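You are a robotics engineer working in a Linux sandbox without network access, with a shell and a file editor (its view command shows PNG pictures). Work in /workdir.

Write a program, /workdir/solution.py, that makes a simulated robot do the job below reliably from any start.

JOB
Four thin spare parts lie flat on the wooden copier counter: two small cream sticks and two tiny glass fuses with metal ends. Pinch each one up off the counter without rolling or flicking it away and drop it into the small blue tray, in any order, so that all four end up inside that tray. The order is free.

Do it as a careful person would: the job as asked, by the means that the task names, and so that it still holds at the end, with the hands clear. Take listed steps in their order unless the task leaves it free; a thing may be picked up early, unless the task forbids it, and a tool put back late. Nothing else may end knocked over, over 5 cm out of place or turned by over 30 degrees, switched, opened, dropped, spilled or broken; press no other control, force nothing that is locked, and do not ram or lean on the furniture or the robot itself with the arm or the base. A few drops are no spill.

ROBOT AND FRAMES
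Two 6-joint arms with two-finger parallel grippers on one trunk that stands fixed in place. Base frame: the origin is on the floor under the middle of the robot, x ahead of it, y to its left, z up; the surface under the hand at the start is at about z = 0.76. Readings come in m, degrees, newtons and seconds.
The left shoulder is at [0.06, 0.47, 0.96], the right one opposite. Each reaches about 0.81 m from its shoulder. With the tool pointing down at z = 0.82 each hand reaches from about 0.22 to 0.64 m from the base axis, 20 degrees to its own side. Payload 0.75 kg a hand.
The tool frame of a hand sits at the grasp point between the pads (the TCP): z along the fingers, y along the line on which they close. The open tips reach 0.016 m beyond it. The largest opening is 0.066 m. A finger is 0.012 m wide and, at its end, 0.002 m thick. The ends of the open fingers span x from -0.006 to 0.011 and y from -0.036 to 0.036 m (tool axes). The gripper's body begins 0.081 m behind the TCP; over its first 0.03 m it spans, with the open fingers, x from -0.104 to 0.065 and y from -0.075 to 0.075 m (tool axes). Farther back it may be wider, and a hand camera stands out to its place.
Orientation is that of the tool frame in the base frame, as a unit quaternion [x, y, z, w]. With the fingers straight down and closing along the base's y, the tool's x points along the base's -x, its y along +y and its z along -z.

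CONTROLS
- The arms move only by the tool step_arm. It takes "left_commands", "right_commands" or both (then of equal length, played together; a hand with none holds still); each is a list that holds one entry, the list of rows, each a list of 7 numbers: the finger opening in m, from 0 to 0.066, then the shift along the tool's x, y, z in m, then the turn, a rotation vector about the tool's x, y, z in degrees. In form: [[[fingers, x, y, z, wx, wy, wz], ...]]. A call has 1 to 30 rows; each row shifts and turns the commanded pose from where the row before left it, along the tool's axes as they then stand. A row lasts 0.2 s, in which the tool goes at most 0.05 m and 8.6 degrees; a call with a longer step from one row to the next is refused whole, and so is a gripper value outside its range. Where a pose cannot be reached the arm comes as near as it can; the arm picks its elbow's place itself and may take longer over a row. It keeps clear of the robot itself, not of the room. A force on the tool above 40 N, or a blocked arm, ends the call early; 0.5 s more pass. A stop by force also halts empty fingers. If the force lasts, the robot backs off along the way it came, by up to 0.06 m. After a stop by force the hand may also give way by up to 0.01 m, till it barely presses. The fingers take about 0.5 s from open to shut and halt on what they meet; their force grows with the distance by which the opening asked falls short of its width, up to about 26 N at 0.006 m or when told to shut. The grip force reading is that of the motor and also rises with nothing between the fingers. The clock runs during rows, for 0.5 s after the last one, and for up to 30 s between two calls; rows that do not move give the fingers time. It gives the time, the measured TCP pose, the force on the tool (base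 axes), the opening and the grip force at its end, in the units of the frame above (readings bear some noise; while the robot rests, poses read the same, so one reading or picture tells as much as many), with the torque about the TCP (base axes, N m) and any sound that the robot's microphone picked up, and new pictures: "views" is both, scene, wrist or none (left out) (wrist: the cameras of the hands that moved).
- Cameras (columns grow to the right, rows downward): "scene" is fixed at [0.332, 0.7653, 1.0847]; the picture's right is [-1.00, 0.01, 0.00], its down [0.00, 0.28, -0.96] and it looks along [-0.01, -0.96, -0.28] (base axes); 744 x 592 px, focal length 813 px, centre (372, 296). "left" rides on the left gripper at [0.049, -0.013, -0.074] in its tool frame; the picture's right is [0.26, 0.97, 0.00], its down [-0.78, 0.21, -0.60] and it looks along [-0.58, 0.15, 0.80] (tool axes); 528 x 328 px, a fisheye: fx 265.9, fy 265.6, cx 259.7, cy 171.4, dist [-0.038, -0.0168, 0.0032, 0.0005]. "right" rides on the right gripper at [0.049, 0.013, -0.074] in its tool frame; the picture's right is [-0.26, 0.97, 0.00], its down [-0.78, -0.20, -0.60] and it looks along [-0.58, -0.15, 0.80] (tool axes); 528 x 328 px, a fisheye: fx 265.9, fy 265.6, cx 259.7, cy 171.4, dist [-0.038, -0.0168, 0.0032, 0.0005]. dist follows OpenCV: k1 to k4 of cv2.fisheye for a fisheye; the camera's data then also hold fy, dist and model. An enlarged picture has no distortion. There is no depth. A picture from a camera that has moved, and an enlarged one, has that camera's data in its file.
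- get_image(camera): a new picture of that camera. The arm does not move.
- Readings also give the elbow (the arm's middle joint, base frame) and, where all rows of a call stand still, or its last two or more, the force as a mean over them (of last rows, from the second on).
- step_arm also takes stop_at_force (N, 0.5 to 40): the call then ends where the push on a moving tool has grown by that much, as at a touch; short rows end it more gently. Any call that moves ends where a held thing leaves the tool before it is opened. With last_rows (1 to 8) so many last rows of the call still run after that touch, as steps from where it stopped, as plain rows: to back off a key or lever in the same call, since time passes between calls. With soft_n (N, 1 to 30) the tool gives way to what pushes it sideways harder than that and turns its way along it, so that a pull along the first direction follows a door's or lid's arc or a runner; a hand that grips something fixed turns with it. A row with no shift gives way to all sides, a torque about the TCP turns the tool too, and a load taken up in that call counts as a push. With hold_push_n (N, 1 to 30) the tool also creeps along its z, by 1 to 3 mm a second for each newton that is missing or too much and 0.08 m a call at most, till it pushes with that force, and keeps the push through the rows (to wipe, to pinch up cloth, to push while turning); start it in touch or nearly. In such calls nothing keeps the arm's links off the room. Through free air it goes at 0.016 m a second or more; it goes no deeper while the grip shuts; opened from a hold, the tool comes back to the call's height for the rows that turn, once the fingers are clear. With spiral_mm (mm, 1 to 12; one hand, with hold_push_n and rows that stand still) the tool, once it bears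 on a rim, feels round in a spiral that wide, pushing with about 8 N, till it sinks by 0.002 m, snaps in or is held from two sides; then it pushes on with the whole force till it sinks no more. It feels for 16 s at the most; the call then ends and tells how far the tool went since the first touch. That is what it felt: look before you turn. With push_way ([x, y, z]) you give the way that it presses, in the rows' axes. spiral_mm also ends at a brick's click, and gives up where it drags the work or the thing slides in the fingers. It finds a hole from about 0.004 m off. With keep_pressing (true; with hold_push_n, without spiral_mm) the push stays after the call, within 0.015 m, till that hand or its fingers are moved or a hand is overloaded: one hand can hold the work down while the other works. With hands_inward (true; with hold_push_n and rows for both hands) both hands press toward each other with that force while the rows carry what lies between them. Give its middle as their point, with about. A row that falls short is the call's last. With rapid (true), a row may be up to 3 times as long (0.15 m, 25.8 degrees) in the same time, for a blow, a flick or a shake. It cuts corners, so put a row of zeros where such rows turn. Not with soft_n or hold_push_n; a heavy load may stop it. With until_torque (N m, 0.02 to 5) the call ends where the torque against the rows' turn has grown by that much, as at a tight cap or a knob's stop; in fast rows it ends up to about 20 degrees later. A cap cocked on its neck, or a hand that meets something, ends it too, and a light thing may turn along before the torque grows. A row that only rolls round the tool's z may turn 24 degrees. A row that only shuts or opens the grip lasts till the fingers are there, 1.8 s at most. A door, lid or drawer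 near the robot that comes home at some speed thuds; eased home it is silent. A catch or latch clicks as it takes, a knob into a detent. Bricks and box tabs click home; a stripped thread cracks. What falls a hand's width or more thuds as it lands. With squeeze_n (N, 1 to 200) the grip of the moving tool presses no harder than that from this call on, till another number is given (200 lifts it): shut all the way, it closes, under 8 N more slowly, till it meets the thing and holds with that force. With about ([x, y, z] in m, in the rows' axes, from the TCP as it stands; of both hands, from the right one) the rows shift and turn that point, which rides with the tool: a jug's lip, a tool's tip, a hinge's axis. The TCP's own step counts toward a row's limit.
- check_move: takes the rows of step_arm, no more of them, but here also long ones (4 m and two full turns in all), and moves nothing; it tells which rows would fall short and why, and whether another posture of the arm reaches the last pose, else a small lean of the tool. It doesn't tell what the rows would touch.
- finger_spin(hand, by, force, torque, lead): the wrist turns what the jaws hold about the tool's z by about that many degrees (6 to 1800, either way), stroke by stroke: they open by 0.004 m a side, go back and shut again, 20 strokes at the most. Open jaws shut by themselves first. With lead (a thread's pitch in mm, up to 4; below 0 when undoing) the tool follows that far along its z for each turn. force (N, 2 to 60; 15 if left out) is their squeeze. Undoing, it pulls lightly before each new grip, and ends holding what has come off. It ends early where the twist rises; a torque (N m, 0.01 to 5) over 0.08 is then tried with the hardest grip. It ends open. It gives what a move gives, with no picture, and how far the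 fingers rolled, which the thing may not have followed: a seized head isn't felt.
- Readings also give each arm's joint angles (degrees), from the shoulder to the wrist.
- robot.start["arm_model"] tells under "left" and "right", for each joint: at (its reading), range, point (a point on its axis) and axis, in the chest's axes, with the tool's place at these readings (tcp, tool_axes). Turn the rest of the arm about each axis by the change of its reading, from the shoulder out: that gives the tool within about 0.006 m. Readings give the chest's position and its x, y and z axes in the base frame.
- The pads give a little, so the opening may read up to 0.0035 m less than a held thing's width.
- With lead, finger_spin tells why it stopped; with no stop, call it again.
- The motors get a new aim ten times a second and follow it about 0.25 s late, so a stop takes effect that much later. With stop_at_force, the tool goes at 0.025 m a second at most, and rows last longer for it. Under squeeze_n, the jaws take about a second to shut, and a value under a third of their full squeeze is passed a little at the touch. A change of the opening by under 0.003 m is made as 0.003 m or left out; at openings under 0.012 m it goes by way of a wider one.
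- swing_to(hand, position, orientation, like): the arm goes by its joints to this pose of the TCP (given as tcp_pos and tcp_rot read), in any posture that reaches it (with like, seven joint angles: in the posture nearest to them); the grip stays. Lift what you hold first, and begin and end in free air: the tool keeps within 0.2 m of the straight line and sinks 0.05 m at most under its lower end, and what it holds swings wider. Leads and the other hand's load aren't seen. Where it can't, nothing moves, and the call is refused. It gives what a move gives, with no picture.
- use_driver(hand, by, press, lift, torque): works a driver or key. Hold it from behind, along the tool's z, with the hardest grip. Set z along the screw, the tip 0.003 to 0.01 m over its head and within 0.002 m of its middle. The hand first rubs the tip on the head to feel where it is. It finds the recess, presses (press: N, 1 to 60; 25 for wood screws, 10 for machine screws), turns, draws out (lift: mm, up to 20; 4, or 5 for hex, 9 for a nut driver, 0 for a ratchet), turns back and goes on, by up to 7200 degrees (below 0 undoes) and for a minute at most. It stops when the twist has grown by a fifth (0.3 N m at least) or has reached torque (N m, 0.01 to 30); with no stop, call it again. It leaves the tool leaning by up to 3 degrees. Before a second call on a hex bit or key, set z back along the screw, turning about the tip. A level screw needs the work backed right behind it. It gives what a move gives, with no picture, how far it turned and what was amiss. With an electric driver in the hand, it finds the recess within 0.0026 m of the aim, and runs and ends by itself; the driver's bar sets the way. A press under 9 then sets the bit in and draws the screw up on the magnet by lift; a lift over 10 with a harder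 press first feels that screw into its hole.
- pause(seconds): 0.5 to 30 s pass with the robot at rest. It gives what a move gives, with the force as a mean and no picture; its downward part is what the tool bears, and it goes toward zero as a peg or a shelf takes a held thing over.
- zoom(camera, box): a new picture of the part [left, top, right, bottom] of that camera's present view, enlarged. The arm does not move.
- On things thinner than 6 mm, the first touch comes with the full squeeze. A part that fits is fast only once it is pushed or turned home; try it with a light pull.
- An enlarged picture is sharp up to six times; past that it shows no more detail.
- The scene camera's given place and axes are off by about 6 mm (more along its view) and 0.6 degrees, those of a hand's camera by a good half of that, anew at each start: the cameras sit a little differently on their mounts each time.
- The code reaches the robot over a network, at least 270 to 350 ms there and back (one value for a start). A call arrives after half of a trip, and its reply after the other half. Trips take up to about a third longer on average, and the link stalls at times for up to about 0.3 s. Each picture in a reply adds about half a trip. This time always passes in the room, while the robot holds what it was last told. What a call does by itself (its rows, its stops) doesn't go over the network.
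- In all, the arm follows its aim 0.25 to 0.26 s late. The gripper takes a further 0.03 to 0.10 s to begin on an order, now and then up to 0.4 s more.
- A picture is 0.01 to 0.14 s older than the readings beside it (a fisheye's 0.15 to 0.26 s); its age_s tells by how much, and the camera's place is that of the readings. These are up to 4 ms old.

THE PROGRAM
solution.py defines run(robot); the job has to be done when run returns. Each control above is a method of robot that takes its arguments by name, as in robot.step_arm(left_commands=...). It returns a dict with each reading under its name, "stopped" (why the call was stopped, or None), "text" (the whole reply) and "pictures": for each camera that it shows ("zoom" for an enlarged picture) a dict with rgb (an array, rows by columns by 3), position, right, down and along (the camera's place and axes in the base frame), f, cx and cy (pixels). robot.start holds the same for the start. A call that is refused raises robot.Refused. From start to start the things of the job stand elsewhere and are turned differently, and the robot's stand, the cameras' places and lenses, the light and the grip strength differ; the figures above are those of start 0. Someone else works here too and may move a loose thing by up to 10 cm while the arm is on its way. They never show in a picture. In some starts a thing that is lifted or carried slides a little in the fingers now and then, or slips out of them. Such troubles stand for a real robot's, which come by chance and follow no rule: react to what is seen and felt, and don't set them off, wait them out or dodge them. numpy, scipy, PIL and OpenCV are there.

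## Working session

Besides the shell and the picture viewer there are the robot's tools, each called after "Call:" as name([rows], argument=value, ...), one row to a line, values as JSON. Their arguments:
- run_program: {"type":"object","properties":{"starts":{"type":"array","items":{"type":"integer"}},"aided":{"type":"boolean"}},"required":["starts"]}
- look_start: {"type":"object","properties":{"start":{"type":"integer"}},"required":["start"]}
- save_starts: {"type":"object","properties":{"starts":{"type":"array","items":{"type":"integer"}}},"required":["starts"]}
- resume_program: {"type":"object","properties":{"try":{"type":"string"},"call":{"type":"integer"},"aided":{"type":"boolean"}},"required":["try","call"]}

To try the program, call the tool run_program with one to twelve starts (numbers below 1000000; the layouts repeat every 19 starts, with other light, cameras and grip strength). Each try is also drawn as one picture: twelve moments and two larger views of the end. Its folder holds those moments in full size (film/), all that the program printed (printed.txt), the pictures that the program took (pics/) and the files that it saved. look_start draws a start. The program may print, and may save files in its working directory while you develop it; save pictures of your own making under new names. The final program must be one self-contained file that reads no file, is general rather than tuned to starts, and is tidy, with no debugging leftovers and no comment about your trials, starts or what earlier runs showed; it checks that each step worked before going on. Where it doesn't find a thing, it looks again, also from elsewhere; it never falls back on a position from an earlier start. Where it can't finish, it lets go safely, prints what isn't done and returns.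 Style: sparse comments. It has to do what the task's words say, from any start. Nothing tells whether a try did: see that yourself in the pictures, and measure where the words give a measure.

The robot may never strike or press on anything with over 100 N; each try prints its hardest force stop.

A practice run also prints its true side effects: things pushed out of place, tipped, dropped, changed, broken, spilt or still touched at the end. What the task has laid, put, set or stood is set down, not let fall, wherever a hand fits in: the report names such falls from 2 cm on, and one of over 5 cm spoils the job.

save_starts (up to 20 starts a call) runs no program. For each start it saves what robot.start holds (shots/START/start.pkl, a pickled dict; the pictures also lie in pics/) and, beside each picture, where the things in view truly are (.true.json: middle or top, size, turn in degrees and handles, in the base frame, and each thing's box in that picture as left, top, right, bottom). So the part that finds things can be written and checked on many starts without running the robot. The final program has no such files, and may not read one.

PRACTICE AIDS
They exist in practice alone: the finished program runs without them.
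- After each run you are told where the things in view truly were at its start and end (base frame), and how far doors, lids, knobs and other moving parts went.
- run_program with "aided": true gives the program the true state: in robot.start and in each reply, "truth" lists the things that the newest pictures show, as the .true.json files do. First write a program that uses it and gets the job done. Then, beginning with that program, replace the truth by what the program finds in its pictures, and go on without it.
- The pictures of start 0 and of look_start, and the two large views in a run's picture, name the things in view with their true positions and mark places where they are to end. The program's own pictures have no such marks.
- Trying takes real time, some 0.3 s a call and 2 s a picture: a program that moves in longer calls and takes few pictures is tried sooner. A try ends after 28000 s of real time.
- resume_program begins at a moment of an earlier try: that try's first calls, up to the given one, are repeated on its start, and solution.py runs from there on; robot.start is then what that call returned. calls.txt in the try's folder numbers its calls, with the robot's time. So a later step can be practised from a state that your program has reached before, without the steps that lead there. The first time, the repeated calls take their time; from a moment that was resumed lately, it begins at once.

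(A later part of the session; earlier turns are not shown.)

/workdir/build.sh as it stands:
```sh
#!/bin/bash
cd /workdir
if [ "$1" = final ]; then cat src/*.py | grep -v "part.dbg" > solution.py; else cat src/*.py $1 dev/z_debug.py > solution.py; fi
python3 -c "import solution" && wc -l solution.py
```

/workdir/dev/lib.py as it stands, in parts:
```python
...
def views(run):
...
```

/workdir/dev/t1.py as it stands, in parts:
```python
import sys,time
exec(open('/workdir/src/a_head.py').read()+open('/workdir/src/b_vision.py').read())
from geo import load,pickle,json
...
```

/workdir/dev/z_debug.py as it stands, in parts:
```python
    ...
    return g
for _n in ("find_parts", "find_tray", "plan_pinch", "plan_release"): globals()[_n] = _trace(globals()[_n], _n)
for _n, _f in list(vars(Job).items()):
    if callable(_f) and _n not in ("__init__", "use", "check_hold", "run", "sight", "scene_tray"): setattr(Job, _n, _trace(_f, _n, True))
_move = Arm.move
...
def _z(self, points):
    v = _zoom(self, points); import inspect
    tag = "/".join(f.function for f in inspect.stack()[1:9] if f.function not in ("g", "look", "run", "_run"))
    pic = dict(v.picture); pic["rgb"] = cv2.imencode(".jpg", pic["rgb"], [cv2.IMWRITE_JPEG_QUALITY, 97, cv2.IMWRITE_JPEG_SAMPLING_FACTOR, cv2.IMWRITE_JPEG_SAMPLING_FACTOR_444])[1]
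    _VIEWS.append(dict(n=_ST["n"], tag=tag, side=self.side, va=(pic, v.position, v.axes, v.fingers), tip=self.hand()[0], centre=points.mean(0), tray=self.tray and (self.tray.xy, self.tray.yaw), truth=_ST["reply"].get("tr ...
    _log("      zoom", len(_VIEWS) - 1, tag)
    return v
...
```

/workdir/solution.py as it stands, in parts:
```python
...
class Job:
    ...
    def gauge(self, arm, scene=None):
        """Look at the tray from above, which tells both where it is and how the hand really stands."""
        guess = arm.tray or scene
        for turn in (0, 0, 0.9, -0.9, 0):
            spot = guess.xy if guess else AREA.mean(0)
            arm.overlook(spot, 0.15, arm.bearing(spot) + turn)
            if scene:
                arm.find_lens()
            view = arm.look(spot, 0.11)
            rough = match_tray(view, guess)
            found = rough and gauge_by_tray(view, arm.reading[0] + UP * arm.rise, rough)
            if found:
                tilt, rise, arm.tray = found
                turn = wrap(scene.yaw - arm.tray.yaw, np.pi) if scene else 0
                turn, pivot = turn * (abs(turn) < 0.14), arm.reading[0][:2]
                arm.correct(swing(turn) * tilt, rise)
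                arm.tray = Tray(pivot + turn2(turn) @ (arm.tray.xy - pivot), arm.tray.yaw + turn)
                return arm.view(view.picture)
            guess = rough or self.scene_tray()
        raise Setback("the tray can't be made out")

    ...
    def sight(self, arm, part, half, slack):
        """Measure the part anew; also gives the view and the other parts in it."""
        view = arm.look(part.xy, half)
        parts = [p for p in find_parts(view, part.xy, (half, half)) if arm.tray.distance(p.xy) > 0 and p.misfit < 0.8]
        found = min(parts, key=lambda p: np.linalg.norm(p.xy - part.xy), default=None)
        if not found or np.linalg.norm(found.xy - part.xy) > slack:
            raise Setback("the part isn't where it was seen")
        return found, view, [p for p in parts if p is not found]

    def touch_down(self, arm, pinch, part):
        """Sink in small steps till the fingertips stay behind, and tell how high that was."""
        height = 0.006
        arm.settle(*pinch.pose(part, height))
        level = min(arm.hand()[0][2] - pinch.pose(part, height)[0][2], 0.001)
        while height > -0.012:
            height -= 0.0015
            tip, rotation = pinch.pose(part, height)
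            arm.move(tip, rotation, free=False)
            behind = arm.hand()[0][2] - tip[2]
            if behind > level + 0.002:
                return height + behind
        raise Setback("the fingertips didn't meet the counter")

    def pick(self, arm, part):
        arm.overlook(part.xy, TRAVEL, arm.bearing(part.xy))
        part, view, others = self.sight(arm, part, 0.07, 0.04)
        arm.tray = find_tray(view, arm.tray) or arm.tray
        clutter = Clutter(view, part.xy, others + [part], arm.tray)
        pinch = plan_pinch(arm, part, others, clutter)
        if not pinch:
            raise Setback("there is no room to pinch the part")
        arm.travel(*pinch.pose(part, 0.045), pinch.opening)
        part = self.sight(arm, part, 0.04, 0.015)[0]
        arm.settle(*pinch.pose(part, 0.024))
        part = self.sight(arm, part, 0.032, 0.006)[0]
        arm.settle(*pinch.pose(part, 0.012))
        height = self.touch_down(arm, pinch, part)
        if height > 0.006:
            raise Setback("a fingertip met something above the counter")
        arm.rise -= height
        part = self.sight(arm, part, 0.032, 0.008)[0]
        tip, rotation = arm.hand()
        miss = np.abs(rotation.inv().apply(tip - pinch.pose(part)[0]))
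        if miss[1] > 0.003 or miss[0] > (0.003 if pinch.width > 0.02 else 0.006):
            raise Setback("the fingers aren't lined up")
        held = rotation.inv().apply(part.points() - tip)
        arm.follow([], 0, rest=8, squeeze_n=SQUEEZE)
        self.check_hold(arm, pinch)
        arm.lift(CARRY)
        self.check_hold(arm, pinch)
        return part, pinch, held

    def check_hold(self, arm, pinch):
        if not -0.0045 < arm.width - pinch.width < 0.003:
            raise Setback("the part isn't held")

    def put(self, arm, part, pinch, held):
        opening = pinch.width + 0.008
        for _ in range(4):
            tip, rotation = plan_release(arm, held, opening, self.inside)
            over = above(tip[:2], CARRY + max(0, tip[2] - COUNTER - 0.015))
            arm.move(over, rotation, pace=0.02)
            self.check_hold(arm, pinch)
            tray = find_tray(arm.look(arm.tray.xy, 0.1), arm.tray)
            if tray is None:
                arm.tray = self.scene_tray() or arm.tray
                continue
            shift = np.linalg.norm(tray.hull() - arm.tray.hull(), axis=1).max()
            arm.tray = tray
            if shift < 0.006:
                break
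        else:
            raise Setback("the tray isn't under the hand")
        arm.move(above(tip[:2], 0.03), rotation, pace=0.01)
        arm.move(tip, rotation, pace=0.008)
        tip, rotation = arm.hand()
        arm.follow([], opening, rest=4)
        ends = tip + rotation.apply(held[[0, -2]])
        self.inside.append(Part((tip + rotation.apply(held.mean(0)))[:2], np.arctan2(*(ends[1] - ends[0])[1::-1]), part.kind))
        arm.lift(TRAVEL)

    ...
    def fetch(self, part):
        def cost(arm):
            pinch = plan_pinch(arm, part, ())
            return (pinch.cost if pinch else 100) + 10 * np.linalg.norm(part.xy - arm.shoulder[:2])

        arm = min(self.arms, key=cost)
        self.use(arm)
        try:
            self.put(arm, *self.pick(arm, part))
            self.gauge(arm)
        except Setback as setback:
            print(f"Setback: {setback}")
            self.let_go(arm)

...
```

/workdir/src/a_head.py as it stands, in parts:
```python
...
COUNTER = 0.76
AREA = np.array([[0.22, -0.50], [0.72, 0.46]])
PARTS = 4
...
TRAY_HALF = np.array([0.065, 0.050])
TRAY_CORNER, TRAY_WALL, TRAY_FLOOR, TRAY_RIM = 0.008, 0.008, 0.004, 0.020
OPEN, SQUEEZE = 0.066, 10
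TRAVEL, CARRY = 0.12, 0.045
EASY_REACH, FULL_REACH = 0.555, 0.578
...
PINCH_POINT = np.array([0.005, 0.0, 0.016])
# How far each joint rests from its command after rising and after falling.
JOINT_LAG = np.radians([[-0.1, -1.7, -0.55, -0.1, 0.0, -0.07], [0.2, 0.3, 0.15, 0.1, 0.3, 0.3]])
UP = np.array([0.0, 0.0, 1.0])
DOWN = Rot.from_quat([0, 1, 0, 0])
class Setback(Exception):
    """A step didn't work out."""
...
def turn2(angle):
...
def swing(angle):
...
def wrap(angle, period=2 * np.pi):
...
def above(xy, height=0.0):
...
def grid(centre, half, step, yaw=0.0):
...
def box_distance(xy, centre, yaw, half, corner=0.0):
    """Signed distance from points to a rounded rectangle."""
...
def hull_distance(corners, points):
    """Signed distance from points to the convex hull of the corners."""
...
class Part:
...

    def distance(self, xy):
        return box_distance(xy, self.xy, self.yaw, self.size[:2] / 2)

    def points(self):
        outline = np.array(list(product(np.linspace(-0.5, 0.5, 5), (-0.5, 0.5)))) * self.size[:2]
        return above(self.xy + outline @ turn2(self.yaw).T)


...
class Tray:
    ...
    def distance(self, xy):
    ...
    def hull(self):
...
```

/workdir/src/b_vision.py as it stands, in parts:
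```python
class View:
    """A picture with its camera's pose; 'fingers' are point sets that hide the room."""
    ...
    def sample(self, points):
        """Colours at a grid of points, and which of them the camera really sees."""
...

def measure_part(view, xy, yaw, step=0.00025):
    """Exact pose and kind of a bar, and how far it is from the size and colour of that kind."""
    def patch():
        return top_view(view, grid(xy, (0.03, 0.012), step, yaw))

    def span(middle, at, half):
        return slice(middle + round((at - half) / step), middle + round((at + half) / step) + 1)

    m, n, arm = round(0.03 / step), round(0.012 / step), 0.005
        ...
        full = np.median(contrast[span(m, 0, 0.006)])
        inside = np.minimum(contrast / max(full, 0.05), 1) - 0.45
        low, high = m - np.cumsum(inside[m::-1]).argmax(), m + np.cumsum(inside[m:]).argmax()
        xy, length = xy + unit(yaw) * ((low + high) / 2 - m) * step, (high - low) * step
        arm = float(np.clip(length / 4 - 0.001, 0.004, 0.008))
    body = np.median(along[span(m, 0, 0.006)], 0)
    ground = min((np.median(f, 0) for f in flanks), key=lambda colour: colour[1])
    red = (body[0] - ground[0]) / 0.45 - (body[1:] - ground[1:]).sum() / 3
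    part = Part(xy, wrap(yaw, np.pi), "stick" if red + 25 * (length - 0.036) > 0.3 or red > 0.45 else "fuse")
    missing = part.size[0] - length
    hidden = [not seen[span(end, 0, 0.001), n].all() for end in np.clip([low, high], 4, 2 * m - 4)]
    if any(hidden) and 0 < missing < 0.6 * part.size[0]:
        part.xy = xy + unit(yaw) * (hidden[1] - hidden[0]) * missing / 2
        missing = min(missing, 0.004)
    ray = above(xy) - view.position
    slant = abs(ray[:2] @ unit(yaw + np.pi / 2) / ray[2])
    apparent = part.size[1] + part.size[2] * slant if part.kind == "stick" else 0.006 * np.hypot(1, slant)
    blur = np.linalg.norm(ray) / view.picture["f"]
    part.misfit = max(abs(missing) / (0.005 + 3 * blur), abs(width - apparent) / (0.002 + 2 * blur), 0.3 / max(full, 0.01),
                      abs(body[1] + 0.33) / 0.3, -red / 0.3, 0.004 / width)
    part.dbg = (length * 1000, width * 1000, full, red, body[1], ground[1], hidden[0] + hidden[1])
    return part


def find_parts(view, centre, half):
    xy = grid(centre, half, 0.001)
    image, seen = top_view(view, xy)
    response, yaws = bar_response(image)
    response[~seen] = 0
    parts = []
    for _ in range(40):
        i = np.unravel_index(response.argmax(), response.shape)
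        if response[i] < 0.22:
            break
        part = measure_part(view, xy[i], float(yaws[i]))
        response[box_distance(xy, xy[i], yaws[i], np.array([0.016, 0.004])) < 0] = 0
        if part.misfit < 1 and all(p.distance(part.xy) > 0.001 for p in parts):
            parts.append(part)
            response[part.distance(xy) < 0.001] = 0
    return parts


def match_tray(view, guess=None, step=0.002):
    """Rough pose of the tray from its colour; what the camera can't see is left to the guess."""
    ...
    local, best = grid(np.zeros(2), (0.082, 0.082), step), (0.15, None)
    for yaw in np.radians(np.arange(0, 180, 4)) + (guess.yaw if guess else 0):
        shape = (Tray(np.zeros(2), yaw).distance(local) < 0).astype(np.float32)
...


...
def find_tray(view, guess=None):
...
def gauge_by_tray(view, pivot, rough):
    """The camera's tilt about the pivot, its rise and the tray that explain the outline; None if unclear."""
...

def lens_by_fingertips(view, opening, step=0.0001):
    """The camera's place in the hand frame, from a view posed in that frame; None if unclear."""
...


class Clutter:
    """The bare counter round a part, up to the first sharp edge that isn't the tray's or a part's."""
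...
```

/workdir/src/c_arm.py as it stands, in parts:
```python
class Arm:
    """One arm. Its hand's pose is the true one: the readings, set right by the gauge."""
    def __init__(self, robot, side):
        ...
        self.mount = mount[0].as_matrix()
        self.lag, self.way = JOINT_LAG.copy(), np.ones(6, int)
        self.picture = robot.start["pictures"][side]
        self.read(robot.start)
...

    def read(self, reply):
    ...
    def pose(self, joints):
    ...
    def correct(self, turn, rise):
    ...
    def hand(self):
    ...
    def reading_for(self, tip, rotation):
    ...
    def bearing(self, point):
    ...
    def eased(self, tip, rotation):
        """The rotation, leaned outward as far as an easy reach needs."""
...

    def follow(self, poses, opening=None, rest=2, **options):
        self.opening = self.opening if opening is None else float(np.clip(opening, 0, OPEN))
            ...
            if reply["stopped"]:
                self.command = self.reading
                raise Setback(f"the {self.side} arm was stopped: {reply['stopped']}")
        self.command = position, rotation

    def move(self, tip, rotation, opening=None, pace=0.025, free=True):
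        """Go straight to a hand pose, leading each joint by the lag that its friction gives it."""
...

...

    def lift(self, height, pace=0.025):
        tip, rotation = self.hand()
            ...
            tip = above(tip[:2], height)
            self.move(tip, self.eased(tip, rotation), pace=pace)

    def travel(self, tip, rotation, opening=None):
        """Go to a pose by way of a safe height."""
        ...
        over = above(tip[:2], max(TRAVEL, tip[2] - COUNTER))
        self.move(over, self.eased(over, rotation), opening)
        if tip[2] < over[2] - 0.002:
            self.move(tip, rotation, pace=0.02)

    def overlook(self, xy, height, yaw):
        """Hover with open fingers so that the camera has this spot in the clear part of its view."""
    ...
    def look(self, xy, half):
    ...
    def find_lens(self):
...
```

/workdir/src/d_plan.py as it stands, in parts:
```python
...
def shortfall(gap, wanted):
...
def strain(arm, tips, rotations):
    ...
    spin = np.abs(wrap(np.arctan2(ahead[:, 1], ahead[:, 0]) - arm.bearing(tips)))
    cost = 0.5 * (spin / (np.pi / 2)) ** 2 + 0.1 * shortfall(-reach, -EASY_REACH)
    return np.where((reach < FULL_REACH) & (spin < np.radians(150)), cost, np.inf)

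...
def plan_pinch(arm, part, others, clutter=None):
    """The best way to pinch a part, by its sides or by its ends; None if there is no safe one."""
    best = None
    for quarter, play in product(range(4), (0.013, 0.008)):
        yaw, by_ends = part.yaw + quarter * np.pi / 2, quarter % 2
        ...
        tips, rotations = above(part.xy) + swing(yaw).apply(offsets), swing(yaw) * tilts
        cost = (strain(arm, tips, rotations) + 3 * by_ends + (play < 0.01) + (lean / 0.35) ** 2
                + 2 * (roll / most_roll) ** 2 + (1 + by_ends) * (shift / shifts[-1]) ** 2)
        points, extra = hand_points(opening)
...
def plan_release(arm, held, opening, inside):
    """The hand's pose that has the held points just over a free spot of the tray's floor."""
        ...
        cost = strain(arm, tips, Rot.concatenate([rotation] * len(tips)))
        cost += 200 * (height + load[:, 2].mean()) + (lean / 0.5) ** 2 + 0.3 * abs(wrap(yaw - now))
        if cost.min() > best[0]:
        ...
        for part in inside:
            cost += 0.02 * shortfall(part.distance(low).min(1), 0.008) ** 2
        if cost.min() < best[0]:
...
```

View /workdir/pics/m1.png

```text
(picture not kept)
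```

```bash
cd /workdir/runs/005_start0; sed -n '151,175p' log.txt | cut -c1-200; grep -n -B14 -A12 STOPPED log.txt | cut -c1-420; grep SOUND log.txt | cut -c1-200
```

```text
[ 79 t161]    plan_release -> ([402.7  58.4 769. ], R[-99.6   0.    0. ])
[ 80 t164]       move l [402.7  58.4  45. ] R[-99.6   0.    0. ] miss [-0.4  1.6 -1.6] D0.544 F [-11.4  14.1   2. ] w7.3 g10.2
[ 81 t164]       zoom 20 put/fetch
[ 81 t164]    find_tray -> tray[416.5  57.1] y13.2
[ 82 t167]       move l [402.7  58.4  30. ] R[-99.6   0.    0. ] miss [0.8 1.2 0.1] D0.542 F [-10.7  12.7   3. ] w7.3 g9.5
[ 83 t169]       move l [402.7  58.4   9. ] R[-99.6   0.    0. ] miss [-0.3  2.1 -1.1] D0.541 F [ 3.4 -5.5  5.5] w7.3 g9.7
[ 84 t171]       grip 0.016 -> 0.0163 0.0 [0.401, 0.056, 0.7819] [3.0, -5.0, 3.2]
[ 85 t173]       move l [401.8  60.9  30. ] R[-99.6   0.3  -0.2] miss [0.3 0.3 2.8] D0.541 F [-0.4 -0.1 -8.6] w16.3 g0.1
[ 86 t175]       move l [401.8  60.9 120. ] R[-99.6  -1.    1.3] miss [ 0.5  0.8 -0.2] D0.549 F [ 1.3 -2.3 -7.3] w16.3 g0.1
[ 86 t175] >> gauge (., left)
[ 87 t178]       move l [403.9  89.1 150. ] R[-49.2   0.    0. ] miss [-1.3  1.4 -2.6] D0.545 F [ 14.3 -17.7  -1.2] w66.0 g0.0
[ 88 t178]       zoom 21 gauge/fetch
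[ 88 t178]    correct left [-2.6 -0.4 -0.4] rise-0.8 lens [ 39.4 -11.4 -89.2]
[ 88 t178]    gauge -> .
[ 88 t178] >> fetch (., fuse[375.2 221. ] y79 m0.71 [32.25  5.62  0.7   0.02 -0.36 -1.09  0.  ])
[ 88 t178]    plan_pinch -> pinch yaw259 lean-0 roll0 off[0. 0. 0.] w6 open20 cost0.2
[ 88 t178]    plan_pinch -> None
[ 88 t178] >> pick (., left, fuse[375.2 221. ] y79 m0.71 [32.25  5.62  0.7   0.02 -0.36 -1.09  0.  ])
[ 89 t182]       move l [363.9 244.4 120. ] R[-38.3   0.    0. ] miss [ 1.5 -1.3  3.6] D0.408 F [ 12.2 -10.8  -0.8] w66.0 g0.0
[ 90 t182]       zoom 22 sight/pick/fetch
[ 90 t182]    find_parts -> (fuse[372.  218.5] y79 m0.76 [32.5   5.25  0.78  0.06 -0.35 -1.13  0.  ])
[ 90 t182]    find_tray -> None
[ 90 t182]    plan_pinch -> pinch yaw259 lean5 roll-6 off[-1.7 -0.   1.4] w6 open20 cost1.0
[ 91 t187]       move l [377.6 223.1 120. ] R[-101.2   -5.    -5.8] miss [ 1.5 -4.5  3.4] D0.439 F [-13.1   9.5  -1.8] w19.2 g0.1
[ 92 t189]       move l [377.6 223.1  46.4] R[-101.2   -5.    -5.8] miss [ 0.9 -0.4 -1.3] D0.422 F [ 2.2 -2.7  5. ] w19.2 g0.1
463-[242 t497]       zoom 61 sight/pick/fetch
464-[242 t497]    find_parts -> (fuse[433.6 -65.9] y-40 m0.68 [32.    5.88  0.8   0.2  -0.35 -1.22  0.  ])
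465-[243 t500]       move r [433.6 -65.9  12. ] R[-39.7   0.    0. ] miss [-0.3 -1.1 -0.1] D0.556 F [-15.8 -15.3   4.6] w19.2 g0.0
466-[244 t501]       move r [433.6 -65.9  12. ] R[-39.7   0.    0. ] miss [ 0.9  2.3 -0.3] D0.556 F [ 4.5  3.9 -0.8] w19.2 g0.1
467-[245 t502]       move r [433.6 -65.9  12. ] R[-39.7   0.    0. ] miss [ 0.1  0.4 -0.7] D0.556 F [ 6.8  7.2 -2.9] w19.2 g0.0
468-[245 t502] >> touch_down (., right, pinch yaw-42 lean-0 roll0 off[0. 0. 0.] w6 open20 cost0.5, fuse[433.6 -65.9] y-40 m0.68 [32.    5.88  0.8   0.2  -0.35 -1.22  0.  ])
469-[246 t504]       move r [433.6 -65.9   6. ] R[-39.7   0.    0. ] miss [-1.4 -0.9 -2. ] D0.556 F [-1.9 -1.7  4.4] w19.2 g0.1
470-[247 t505]       move r [433.6 -65.9   6. ] R[-39.7   0.    0. ] miss [ 0.8  0.4 -1.3] D0.556 F [-17.6 -17.2   2.6] w19.2 g0.1
471-[248 t507]       move r [433.6 -65.9   4.5] R[-39.7   0.    0. ] miss [0.9 0.5 0.7] D0.556 F [-0.8 -1.  -2.8] w19.2 g0.1
472-[249 t508]       move r [433.6 -65.9   3. ] R[-39.7   0.    0. ] miss [0.2 1.3 2.3] D0.556 F [3.7 2.7 4.5] w19.2 g0.0
473-[249 t508]    touch_down -> 0.0053
474-[250 t508]       zoom 62 sight/pick/fetch
475-[250 t508]    find_parts -> (fuse[432.4 -63.7] y-40 m0.71 [30.    5.62  0.86  0.42 -0.34 -1.24  0.  ])
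476-[251 t512]       grip 0.0 -> 0.005 10.7 [0.4375, -0.0681, 0.7808] [-3.1, -3.7, 5.0]
477:[252 t515] STOPPED t: 515.1
478-left_tcp_pos: [0.3308, 0.3323, 0.9985]
479-left_tcp_rot: [-0.004, 1.0, 0.017, 0.011]
480-left_force: [1.7, 0.2, 2.7]
481-left_mean force: [3.03, -1.64, -1.01]
482-left_wrist_torque: [0.15, 0.29, 0.02]
483-left_grip_width: 0.0657
484-left_gripper_force: 0.1
485-left_joint angles: [28.5, -9.2, 0.0, 112.2, -2.4, 76.8, 29.4]
486-left_elbow: [0.0689, 0.465, 1.2661]
487-right_tcp_pos: [0.4347, -0.0712, 0.803]
488-right_tcp_rot: [0.375, 0.927, -0.017, -0.015]
489-right_force: [-12.3, -12.4, -1.1]
```

```bash
cd /workdir; python3 - <<'E'
s=open('src/a_head.py').read()
s=s.replace('''# How far each joint rests from its command after rising and after falling.
JOINT_LAG = np.radians([[-0.1, -1.7, -0.55, -0.1, 0.0, -0.07], [0.2, 0.3, 0.15, 0.1, 0.3, 0.3]])
''','''# How far each joint rests from its command after rising and after falling, and the least turn back that counts.
LAG_RISING = np.radians([-0.13, -1.9, -0.45, -0.1, 0.0, -0.07])
LAG_FALLING = np.radians([0.17, 0.35, 0.05, 0.1, 0.3, 0.3])
REVERSAL = np.radians([0.12, 0.6, 0.8, 0.5, 0.5, 0.5])
''')
s=s.replace('''    def distance(self, xy):
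        return box_distance(xy, self.xy, self.yaw, TRAY_HALF, TRAY_CORNER)
''','''    def distance(self, xy):
        return box_distance(xy, self.xy, self.yaw, TRAY_HALF, TRAY_CORNER)

    def place(self, part):
        """A part given in the tray's frame, in the base frame."""
        return Part(self.xy + turn2(self.yaw) @ part.xy, self.yaw + part.yaw, part.kind)
''')
open('src/a_head.py','w').write(s)

s=open('src/b_vision.py').read()
s=s.replace("def measure_part(view, xy, yaw, step=0.00025):","def measure_part(view, xy, yaw, kind=None, step=0.00025):")
s=s.replace('''    part = Part(xy, wrap(yaw, np.pi), "stick" if red + 25 * (length - 0.036) > 0.3 or red > 0.45 else "fuse")
''','''    part = Part(xy, wrap(yaw, np.pi), kind or ("stick" if red + 25 * (length - 0.036) > 0.3 or red > 0.45 else "fuse"))
''')
s=s.replace('''-red / 0.3, 0.004 / width)''','''-red / 0.3, (0.0055 - width) / 0.0015)''')
s=s.replace('''    part.dbg = (length * 1000, width * 1000, full, red, body[1], ground[1], hidden[0] + hidden[1])
''','''    part.dbg = (length * 1000, width * 1000, full, red, body[1], ground[1], hidden[0] + hidden[1], image[span(m, 0, 0.007), span(n, 0, 0.0015), 0].std() / 0.045)
''')
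s=s.replace("def find_parts(view, centre, half):","def find_parts(view, centre, half, kind=None):").replace("float(yaws[i]))","float(yaws[i]), kind)")
s=s.replace("np.arange(0, 180, 4)) + (guess","np.arange(-88, 92, 4)) + (guess")
s=s.replace('''def lens_by_fingertips(''','''def tray_contents(view, tray, step=0.001):
    """The parts that lie in the tray, in the tray's frame."""
    local = grid(np.zeros(2), TRAY_HALF - 0.004, step)
    rgb, seen = view.sample(above(tray.xy + local @ turn2(tray.yaw).T, TRAY_FLOOR + 0.003))
    rays = view.rays(above(tray.xy + local @ turn2(tray.yaw).T, TRAY_FLOOR + 0.003))
    seen &= hull_distance(view.rays(tray.hull()), rays) < -0.01
    blueness = np.log((rgb[..., 2] + 10) / (rgb[..., 0] + 10))
    if not seen.any():
        return []
    pale = (seen & (blueness < 0.35 * np.median(blueness[seen]))).astype(np.float32)
    unexplained, around, parts = pale.copy(), grid(np.zeros(2), (0.02, 0.02), step), []
    for _ in range(PARTS + 2):
        best = 0, None, None
        for yaw in np.radians(np.arange(0, 180, 5)):
            bar = (box_distance(around, np.zeros(2), yaw, np.array([0.016, 0.002])) <= 0).astype(np.float32)
            score = cv2.filter2D(unexplained + 0.3 * pale, -1, bar / bar.sum(), borderType=cv2.BORDER_CONSTANT)
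            if score.max() > best[0]:
                best = score.max(), local[np.unravel_index(score.argmax(), score.shape)], yaw
        if best[0] < 0.7:
            break
        part = Part(*best[1:], "stick")
        covered = box_distance(local, part.xy, part.yaw, np.array([0.026, 0.006])) < 0
        weight = unexplained * covered
        part.xy = (local * weight[..., None]).sum((0, 1)) / weight.sum()
        unexplained[covered | (part.distance(local) < 0.0015)] = 0
        parts.append(part)
    return parts


def lens_by_fingertips(''')
open('src/b_vision.py','w').write(s)

s=open('src/c_arm.py').read()
s=s.replace("self.lag, self.way = JOINT_LAG.copy(), np.ones(6, int)","self.way = np.zeros(6)")
s=s.replace("rest=2, **options","rest=0, **options").replace("                self.command = self.reading\n","                self.command, self.way = self.reading, np.zeros(6)\n")
a=s.index("    def move(self"); b=s.index("    def lift(self")
s=s[:a]+'''    def move(self, tip, rotation, opening=None, pace=0.03):
        """Go straight to a hand pose, leading each joint by the lag that its friction gives it."""
        ends = self.reading, self.reading_for(tip, rotation)
        first, last = (self.joints(*end) for end in ends)
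        start, goal = (p + r.apply(PINCH_POINT) for p, r in ends)
        count = int(max(np.linalg.norm(goal - start) / pace, np.abs(last - first).max() / 0.12)) + 1
        poses, farthest, lag = [], first, first - self.joints(*self.command)
        for share in np.arange(1, count + 1) / count:
            turned = self.pose(first + share * (last - first))[1]
            joints = self.joints(start + share * (goal - start) - turned.apply(PINCH_POINT), turned)
            way = np.sign(joints - farthest)
            back = (way != self.way) & (np.abs(joints - farthest) > REVERSAL)
            self.way[back], lag[back] = way[back], np.where(way > 0, LAG_RISING, LAG_FALLING)[back]
            farthest = np.where(way == self.way, joints, farthest)
            poses.append(self.pose(joints - lag))
        self.follow(poses, opening, rest=int(count > 2))

    def sink(self, tip, rotation, depth):
        """A small step down that also makes up most of the sideways miss."""
        now = self.hand()[0]
        self.move(now + np.r_[0.7 * (tip - now)[:2], -depth], rotation, pace=0.006)

    def ease_off(self, height):
        self.follow([(self.command[0] + UP * height, self.command[1])])

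'''+s[b:]
s=s.replace("def lift(self, height, pace=0.025):","def lift(self, height):").replace("self.eased(tip, rotation), pace=pace)","self.eased(tip, rotation), pace=0.02)")
s=s.replace('''        self.move(over, self.eased(over, rotation), opening)
''','''        self.move(over, self.eased(over, rotation), opening)
        if abs(self.width - self.opening) > 0.004:
            self.follow([], rest=2)
''')
open('src/c_arm.py','w').write(s)

s=open('src/d_plan.py').read()
s=s.replace('''    cost = 0.5 * (spin / (np.pi / 2)) ** 2 + 0.1 * shortfall(-reach, -EASY_REACH)
''','''    outward, sideways, _ = swing(-arm.bearing(tips)).apply(rotations.apply(UP)).T
    cost = (outward / np.where(outward > 0, 0.35, 0.2)) ** 2 + (sideways / 0.3) ** 2
    cost += 0.5 * (spin / (np.pi / 2)) ** 2 + 0.1 * shortfall(-reach, -EASY_REACH)
''')
s=s.replace(''' + (play < 0.01) + (lean / 0.35) ** 2
''',''' + 2 * (play < 0.01)
''').replace("(0.013, 0.008)","(0.014, 0.009)")
s=s.replace("load[:, 2].mean()) + (lean / 0.5) ** 2 + 0.3","load[:, 2].mean()) + 0.3")
s=s.replace("cost += 0.02 * shortfall(part.distance(low).min(1), 0.008) ** 2","cost += 0.04 * shortfall(arm.tray.place(part).distance(low).min(1), 0.008) ** 2")
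s=s.replace("np.linspace(-0.5, 0.5, 5)","np.linspace(-0.5, 0.5, 7)")
open('src/d_plan.py','w').write(s)
E
sed -i 's/np.linspace(-0.5, 0.5, 5)/np.linspace(-0.5, 0.5, 7)/' src/a_head.py
cat > src/e_job.py <<'E'
class Job:
    def __init__(self, robot):
        self.robot = robot
        self.arms = [Arm(robot, "left"), Arm(robot, "right")]
        self.busy = None
        self.loose, self.inside, self.setbacks, self.dropped = [], [], [], 0

    def park(self, arm):
        arm.travel(above([0.33, 0.33 * arm.sign], 0.22), DOWN, OPEN)

    def use(self, arm):
        if self.busy not in (arm, None):
            self.park(self.busy)
        self.busy = arm

    def scene_tray(self):
        return find_tray(View(self.robot.get_image(camera="scene")["pictures"]["scene"]))

    def gauge(self, arm, scene=None):
        """Look at the tray from above: where it is, what lies in it and how the hand really stands."""
        guess = arm.tray or scene
        for turn in (0, 0, 0.9, -0.9, 0):
            spot = guess.xy if guess else AREA.mean(0)
            arm.overlook(spot, 0.15, arm.bearing(spot) + turn)
            if not arm.tray:
                arm.find_lens()
            view = arm.look(spot, 0.1)
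            rough = match_tray(view, guess)
            found = rough and gauge_by_tray(view, arm.reading[0] + UP * arm.rise, rough)
            if found:
                tilt, rise, tray = found
                turn = wrap(scene.yaw - tray.yaw, np.pi) if scene else 0
                turn, pivot = turn * (abs(turn) < 0.14), arm.reading[0][:2]
                arm.correct(swing(turn) * tilt, rise)
                arm.tray = Tray(pivot + turn2(turn) @ (tray.xy - pivot), tray.yaw + turn)
                self.inside = tray_contents(arm.view(view.picture), arm.tray)
                return
            guess = rough or self.scene_tray()
        raise Setback("the tray can't be made out")

    def note(self, arm, parts):
        for part in sorted(parts, key=lambda p: p.misfit):
            twins = [p for p in self.loose if np.linalg.norm(part.xy - p.xy) < 0.015]
            if arm.tray.distance(part.xy) > 0 and all(part.misfit < p.misfit for p in twins):
                self.loose = [p for p in self.loose if p not in twins] + [part]

    def survey(self, arm, x, y, height, yaw):
        self.use(arm)
        tip = above([x, y * arm.sign], height)
        arm.travel(tip, arm.eased(tip, swing(yaw * arm.sign) * DOWN), OPEN)
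        centre, half = np.array([0.46, y * arm.sign]), np.array([0.21, 0.17])
        self.note(arm, find_parts(arm.look(centre, half), centre, half))

    def look_around(self, arm, spot):
        arm.overlook(spot, 0.2, arm.bearing(spot))
        self.note(arm, find_parts(arm.look(spot, 0.12), spot, (0.13, 0.13)))

    def sight(self, arm, part, half, slack, kind=None):
        """Measure the part anew; also gives the view and the other parts in it."""
        view = arm.look(part.xy, half)
        parts = [p for p in find_parts(view, part.xy, (half, half), kind) if arm.tray.distance(p.xy) > 0]
        found = min(parts, key=lambda p: np.linalg.norm(p.xy - part.xy), default=None)
        if not found or np.linalg.norm(found.xy - part.xy) > slack:
            raise Setback("the part isn't where it was seen")
        return found, view, [p for p in parts if p is not found]

    def touch_down(self, arm, pinch, part, step=0.0025):
        """Sink in small steps till the fingertips stay behind on the counter, then ease the push."""
        tip, rotation = pinch.pose(part)
        heights = [arm.hand()[0][2] - tip[2]]
        while heights[-1] > -0.012 and len(heights) < 25:
            arm.sink(*pinch.pose(part, max(heights[-1] - step, 0)), step)
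            heights.append(arm.hand()[0][2] - tip[2])
            steps = 2 if heights[-1] < 0.0015 else 4
            if len(heights) > steps and np.ptp(heights[-1 - steps:]) < 0.0012:
                if heights[-1] > 0.005:
                    raise Setback("a fingertip met something above the counter")
                arm.ease_off((steps - 1) * step)
                return heights[-1]
        raise Setback("the fingertips didn't meet the counter")

    def line_up(self, arm, pinch, part):
        """Bring the fingertips down on the counter on either side of the part."""
        for _ in range(3):
            arm.move(*pinch.pose(part, 0.018), pace=0.012)
            part = self.sight(arm, part, 0.032, 0.008, part.kind)[0]
            tip, rotation = pinch.pose(part, 0.009)
            arm.sink(tip, rotation, max(arm.hand()[0][2] - tip[2], 0))
            self.touch_down(arm, pinch, part)
            part = self.sight(arm, part, 0.032, 0.012, part.kind)[0]
            tip, rotation = arm.hand()
            along, across, _ = np.abs(rotation.inv().apply(tip - pinch.pose(part)[0]))
            if across < 0.0035 and along < (0.003 if pinch.width > 0.02 else 0.006):
                return part
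            arm.lift(0.03)
        raise Setback("the fingers can't be lined up")

    def pick(self, arm, part):
        arm.overlook(part.xy, TRAVEL, arm.bearing(part.xy))
        part, view, others = self.sight(arm, part, 0.07, 0.04)
        arm.tray = find_tray(view, arm.tray) or arm.tray
        clutter = Clutter(view, part.xy, others + [part], arm.tray)
        pinch = plan_pinch(arm, part, others, clutter)
        if not pinch:
            raise Setback("there is no room to pinch the part")
        arm.travel(*pinch.pose(part, 0.045), pinch.opening)
        part = self.line_up(arm, pinch, self.sight(arm, part, 0.04, 0.012, part.kind)[0])
        tip, rotation = arm.hand()
        held = rotation.inv().apply(part.points() - tip)
        arm.follow([], 0, rest=8, squeeze_n=SQUEEZE)
        self.check_hold(arm, pinch)
        arm.lift(CARRY)
        self.check_hold(arm, pinch)
        return pinch, held

    def check_hold(self, arm, pinch):
        if not -0.0045 < arm.width - pinch.width < 0.003:
            raise Setback("the part isn't held")

    def put(self, arm, pinch, held):
        opening = pinch.width + 0.008
        for _ in range(4):
            tip, rotation = plan_release(arm, held, opening, self.inside)
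            over = above(tip[:2], CARRY + max(0, tip[2] - COUNTER - 0.015))
            arm.move(over, rotation, pace=0.02)
            self.check_hold(arm, pinch)
            tray = find_tray(arm.look(arm.tray.xy, 0.1), arm.tray)
            if tray is None:
                arm.tray = self.scene_tray() or arm.tray
                continue
            shift = np.linalg.norm(tray.hull() - arm.tray.hull(), axis=1).max()
            tip[:2] += tray.xy - arm.tray.xy
            arm.tray = tray
            if shift < 0.008:
                break
        else:
            raise Setback("the tray isn't under the hand")
        arm.move(above(tip[:2], 0.028), rotation, pace=0.012)
        arm.move(tip, rotation, pace=0.008)
        arm.follow([], opening, rest=3)
        self.dropped += 1
        arm.lift(TRAVEL)

    def let_go(self, arm):
        if arm.opening == 0:
            arm.follow([], max(arm.width, 0.006) + 0.008, rest=3)
        arm.lift(TRAVEL)

    def fetch(self, part):
        def cost(arm):
            pinch = plan_pinch(arm, part, ())
            return (pinch.cost if pinch else 100) + 10 * np.linalg.norm(part.xy - arm.shoulder[:2])

        arm = min(self.arms, key=cost)
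        self.use(arm)
        self.loose = [p for p in self.loose if np.linalg.norm(p.xy - part.xy) > 0.015]
        try:
            self.put(arm, *self.pick(arm, part))
        except Setback as setback:
            print(f"Setback: {setback}")
            self.setbacks.append(part.xy)
            self.let_go(arm)
            self.look_around(arm, arm.hand()[0][:2])
        else:
            self.gauge(arm)

    def doubt(self, part):
        return part.misfit + 0.15 * sum(np.linalg.norm(part.xy - xy) < 0.02 for xy in self.setbacks)

    def done(self):
        return min(self.dropped, len(self.inside)) >= PARTS

    def run(self):
        for arm in self.arms:
            self.park(arm)
        scene = self.scene_tray()
        for arm in self.arms:
            self.use(arm)
            self.gauge(arm, scene)
            for station in STATIONS[0]:
                self.survey(arm, *station)
        for stations, limit in zip(STATIONS[1:], (0.75, 1.0, 1.1)):
            while not self.done() and self.loose and min(map(self.doubt, self.loose)) < limit:
                self.fetch(min(self.loose, key=self.doubt))
            if self.done():
                break
            for arm, station in product(sorted(self.arms, key=lambda a: a is not self.busy), stations):
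                self.survey(arm, *station)
        self.park(self.busy)
        print(f"dropped {self.dropped}, counted {len(self.inside)}")


STATIONS = [[(0.34, 0.10, 0.22, 0), (0.34, 0.28, 0.22, 0)], [(0.42, 0.15, 0.2, 0), (0.42, 0.32, 0.2, 0)],
            [(0.34, 0.18, 0.2, -0.5)], []]


def run(robot):
    Job(robot).run()
E
sed -i 's/("find_parts", "find_tray", "plan_pinch", "plan_release")/("find_parts", "find_tray", "plan_pinch", "plan_release", "tray_contents")/; s/"run", "sight", "scene_tray")/"run", "sight", "scene_tray", "note", "doubt", "done")/; s/("g", "look", "run", "_run")/("g", "look", "run", "_run", "<module>", "_run_code", "_run_module_code")/' dev/z_debug.py
./build.sh; cd dev; python3 - <<'E'
from lib import *
V=views('005_start0')
for i in (1,21,30):
    v=V[i]; t0=time.time(); tr=find_tray(v['view'],Tray(*v['tray']) if v['tray'] else None); print(tray_contents(v['view'],tr),time.time()-t0)
E
```

```text
1004 solution.py
[] 0.5317916870117188
[Part(xy=array([-0.01,  0.  ]), yaw=np.float64(1.0471975511965976), kind='stick', misfit=0.0)] 0.4763479232788086
[Part(xy=array([ 0.01, -0.  ]), yaw=np.float64(1.0471975511965976), kind='stick', misfit=0.0), Part(xy=array([-0.  ,  0.01]), yaw=np.float64(2.792526803190927), kind='stick', misfit=0.0)] 0.5048880577087402
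```

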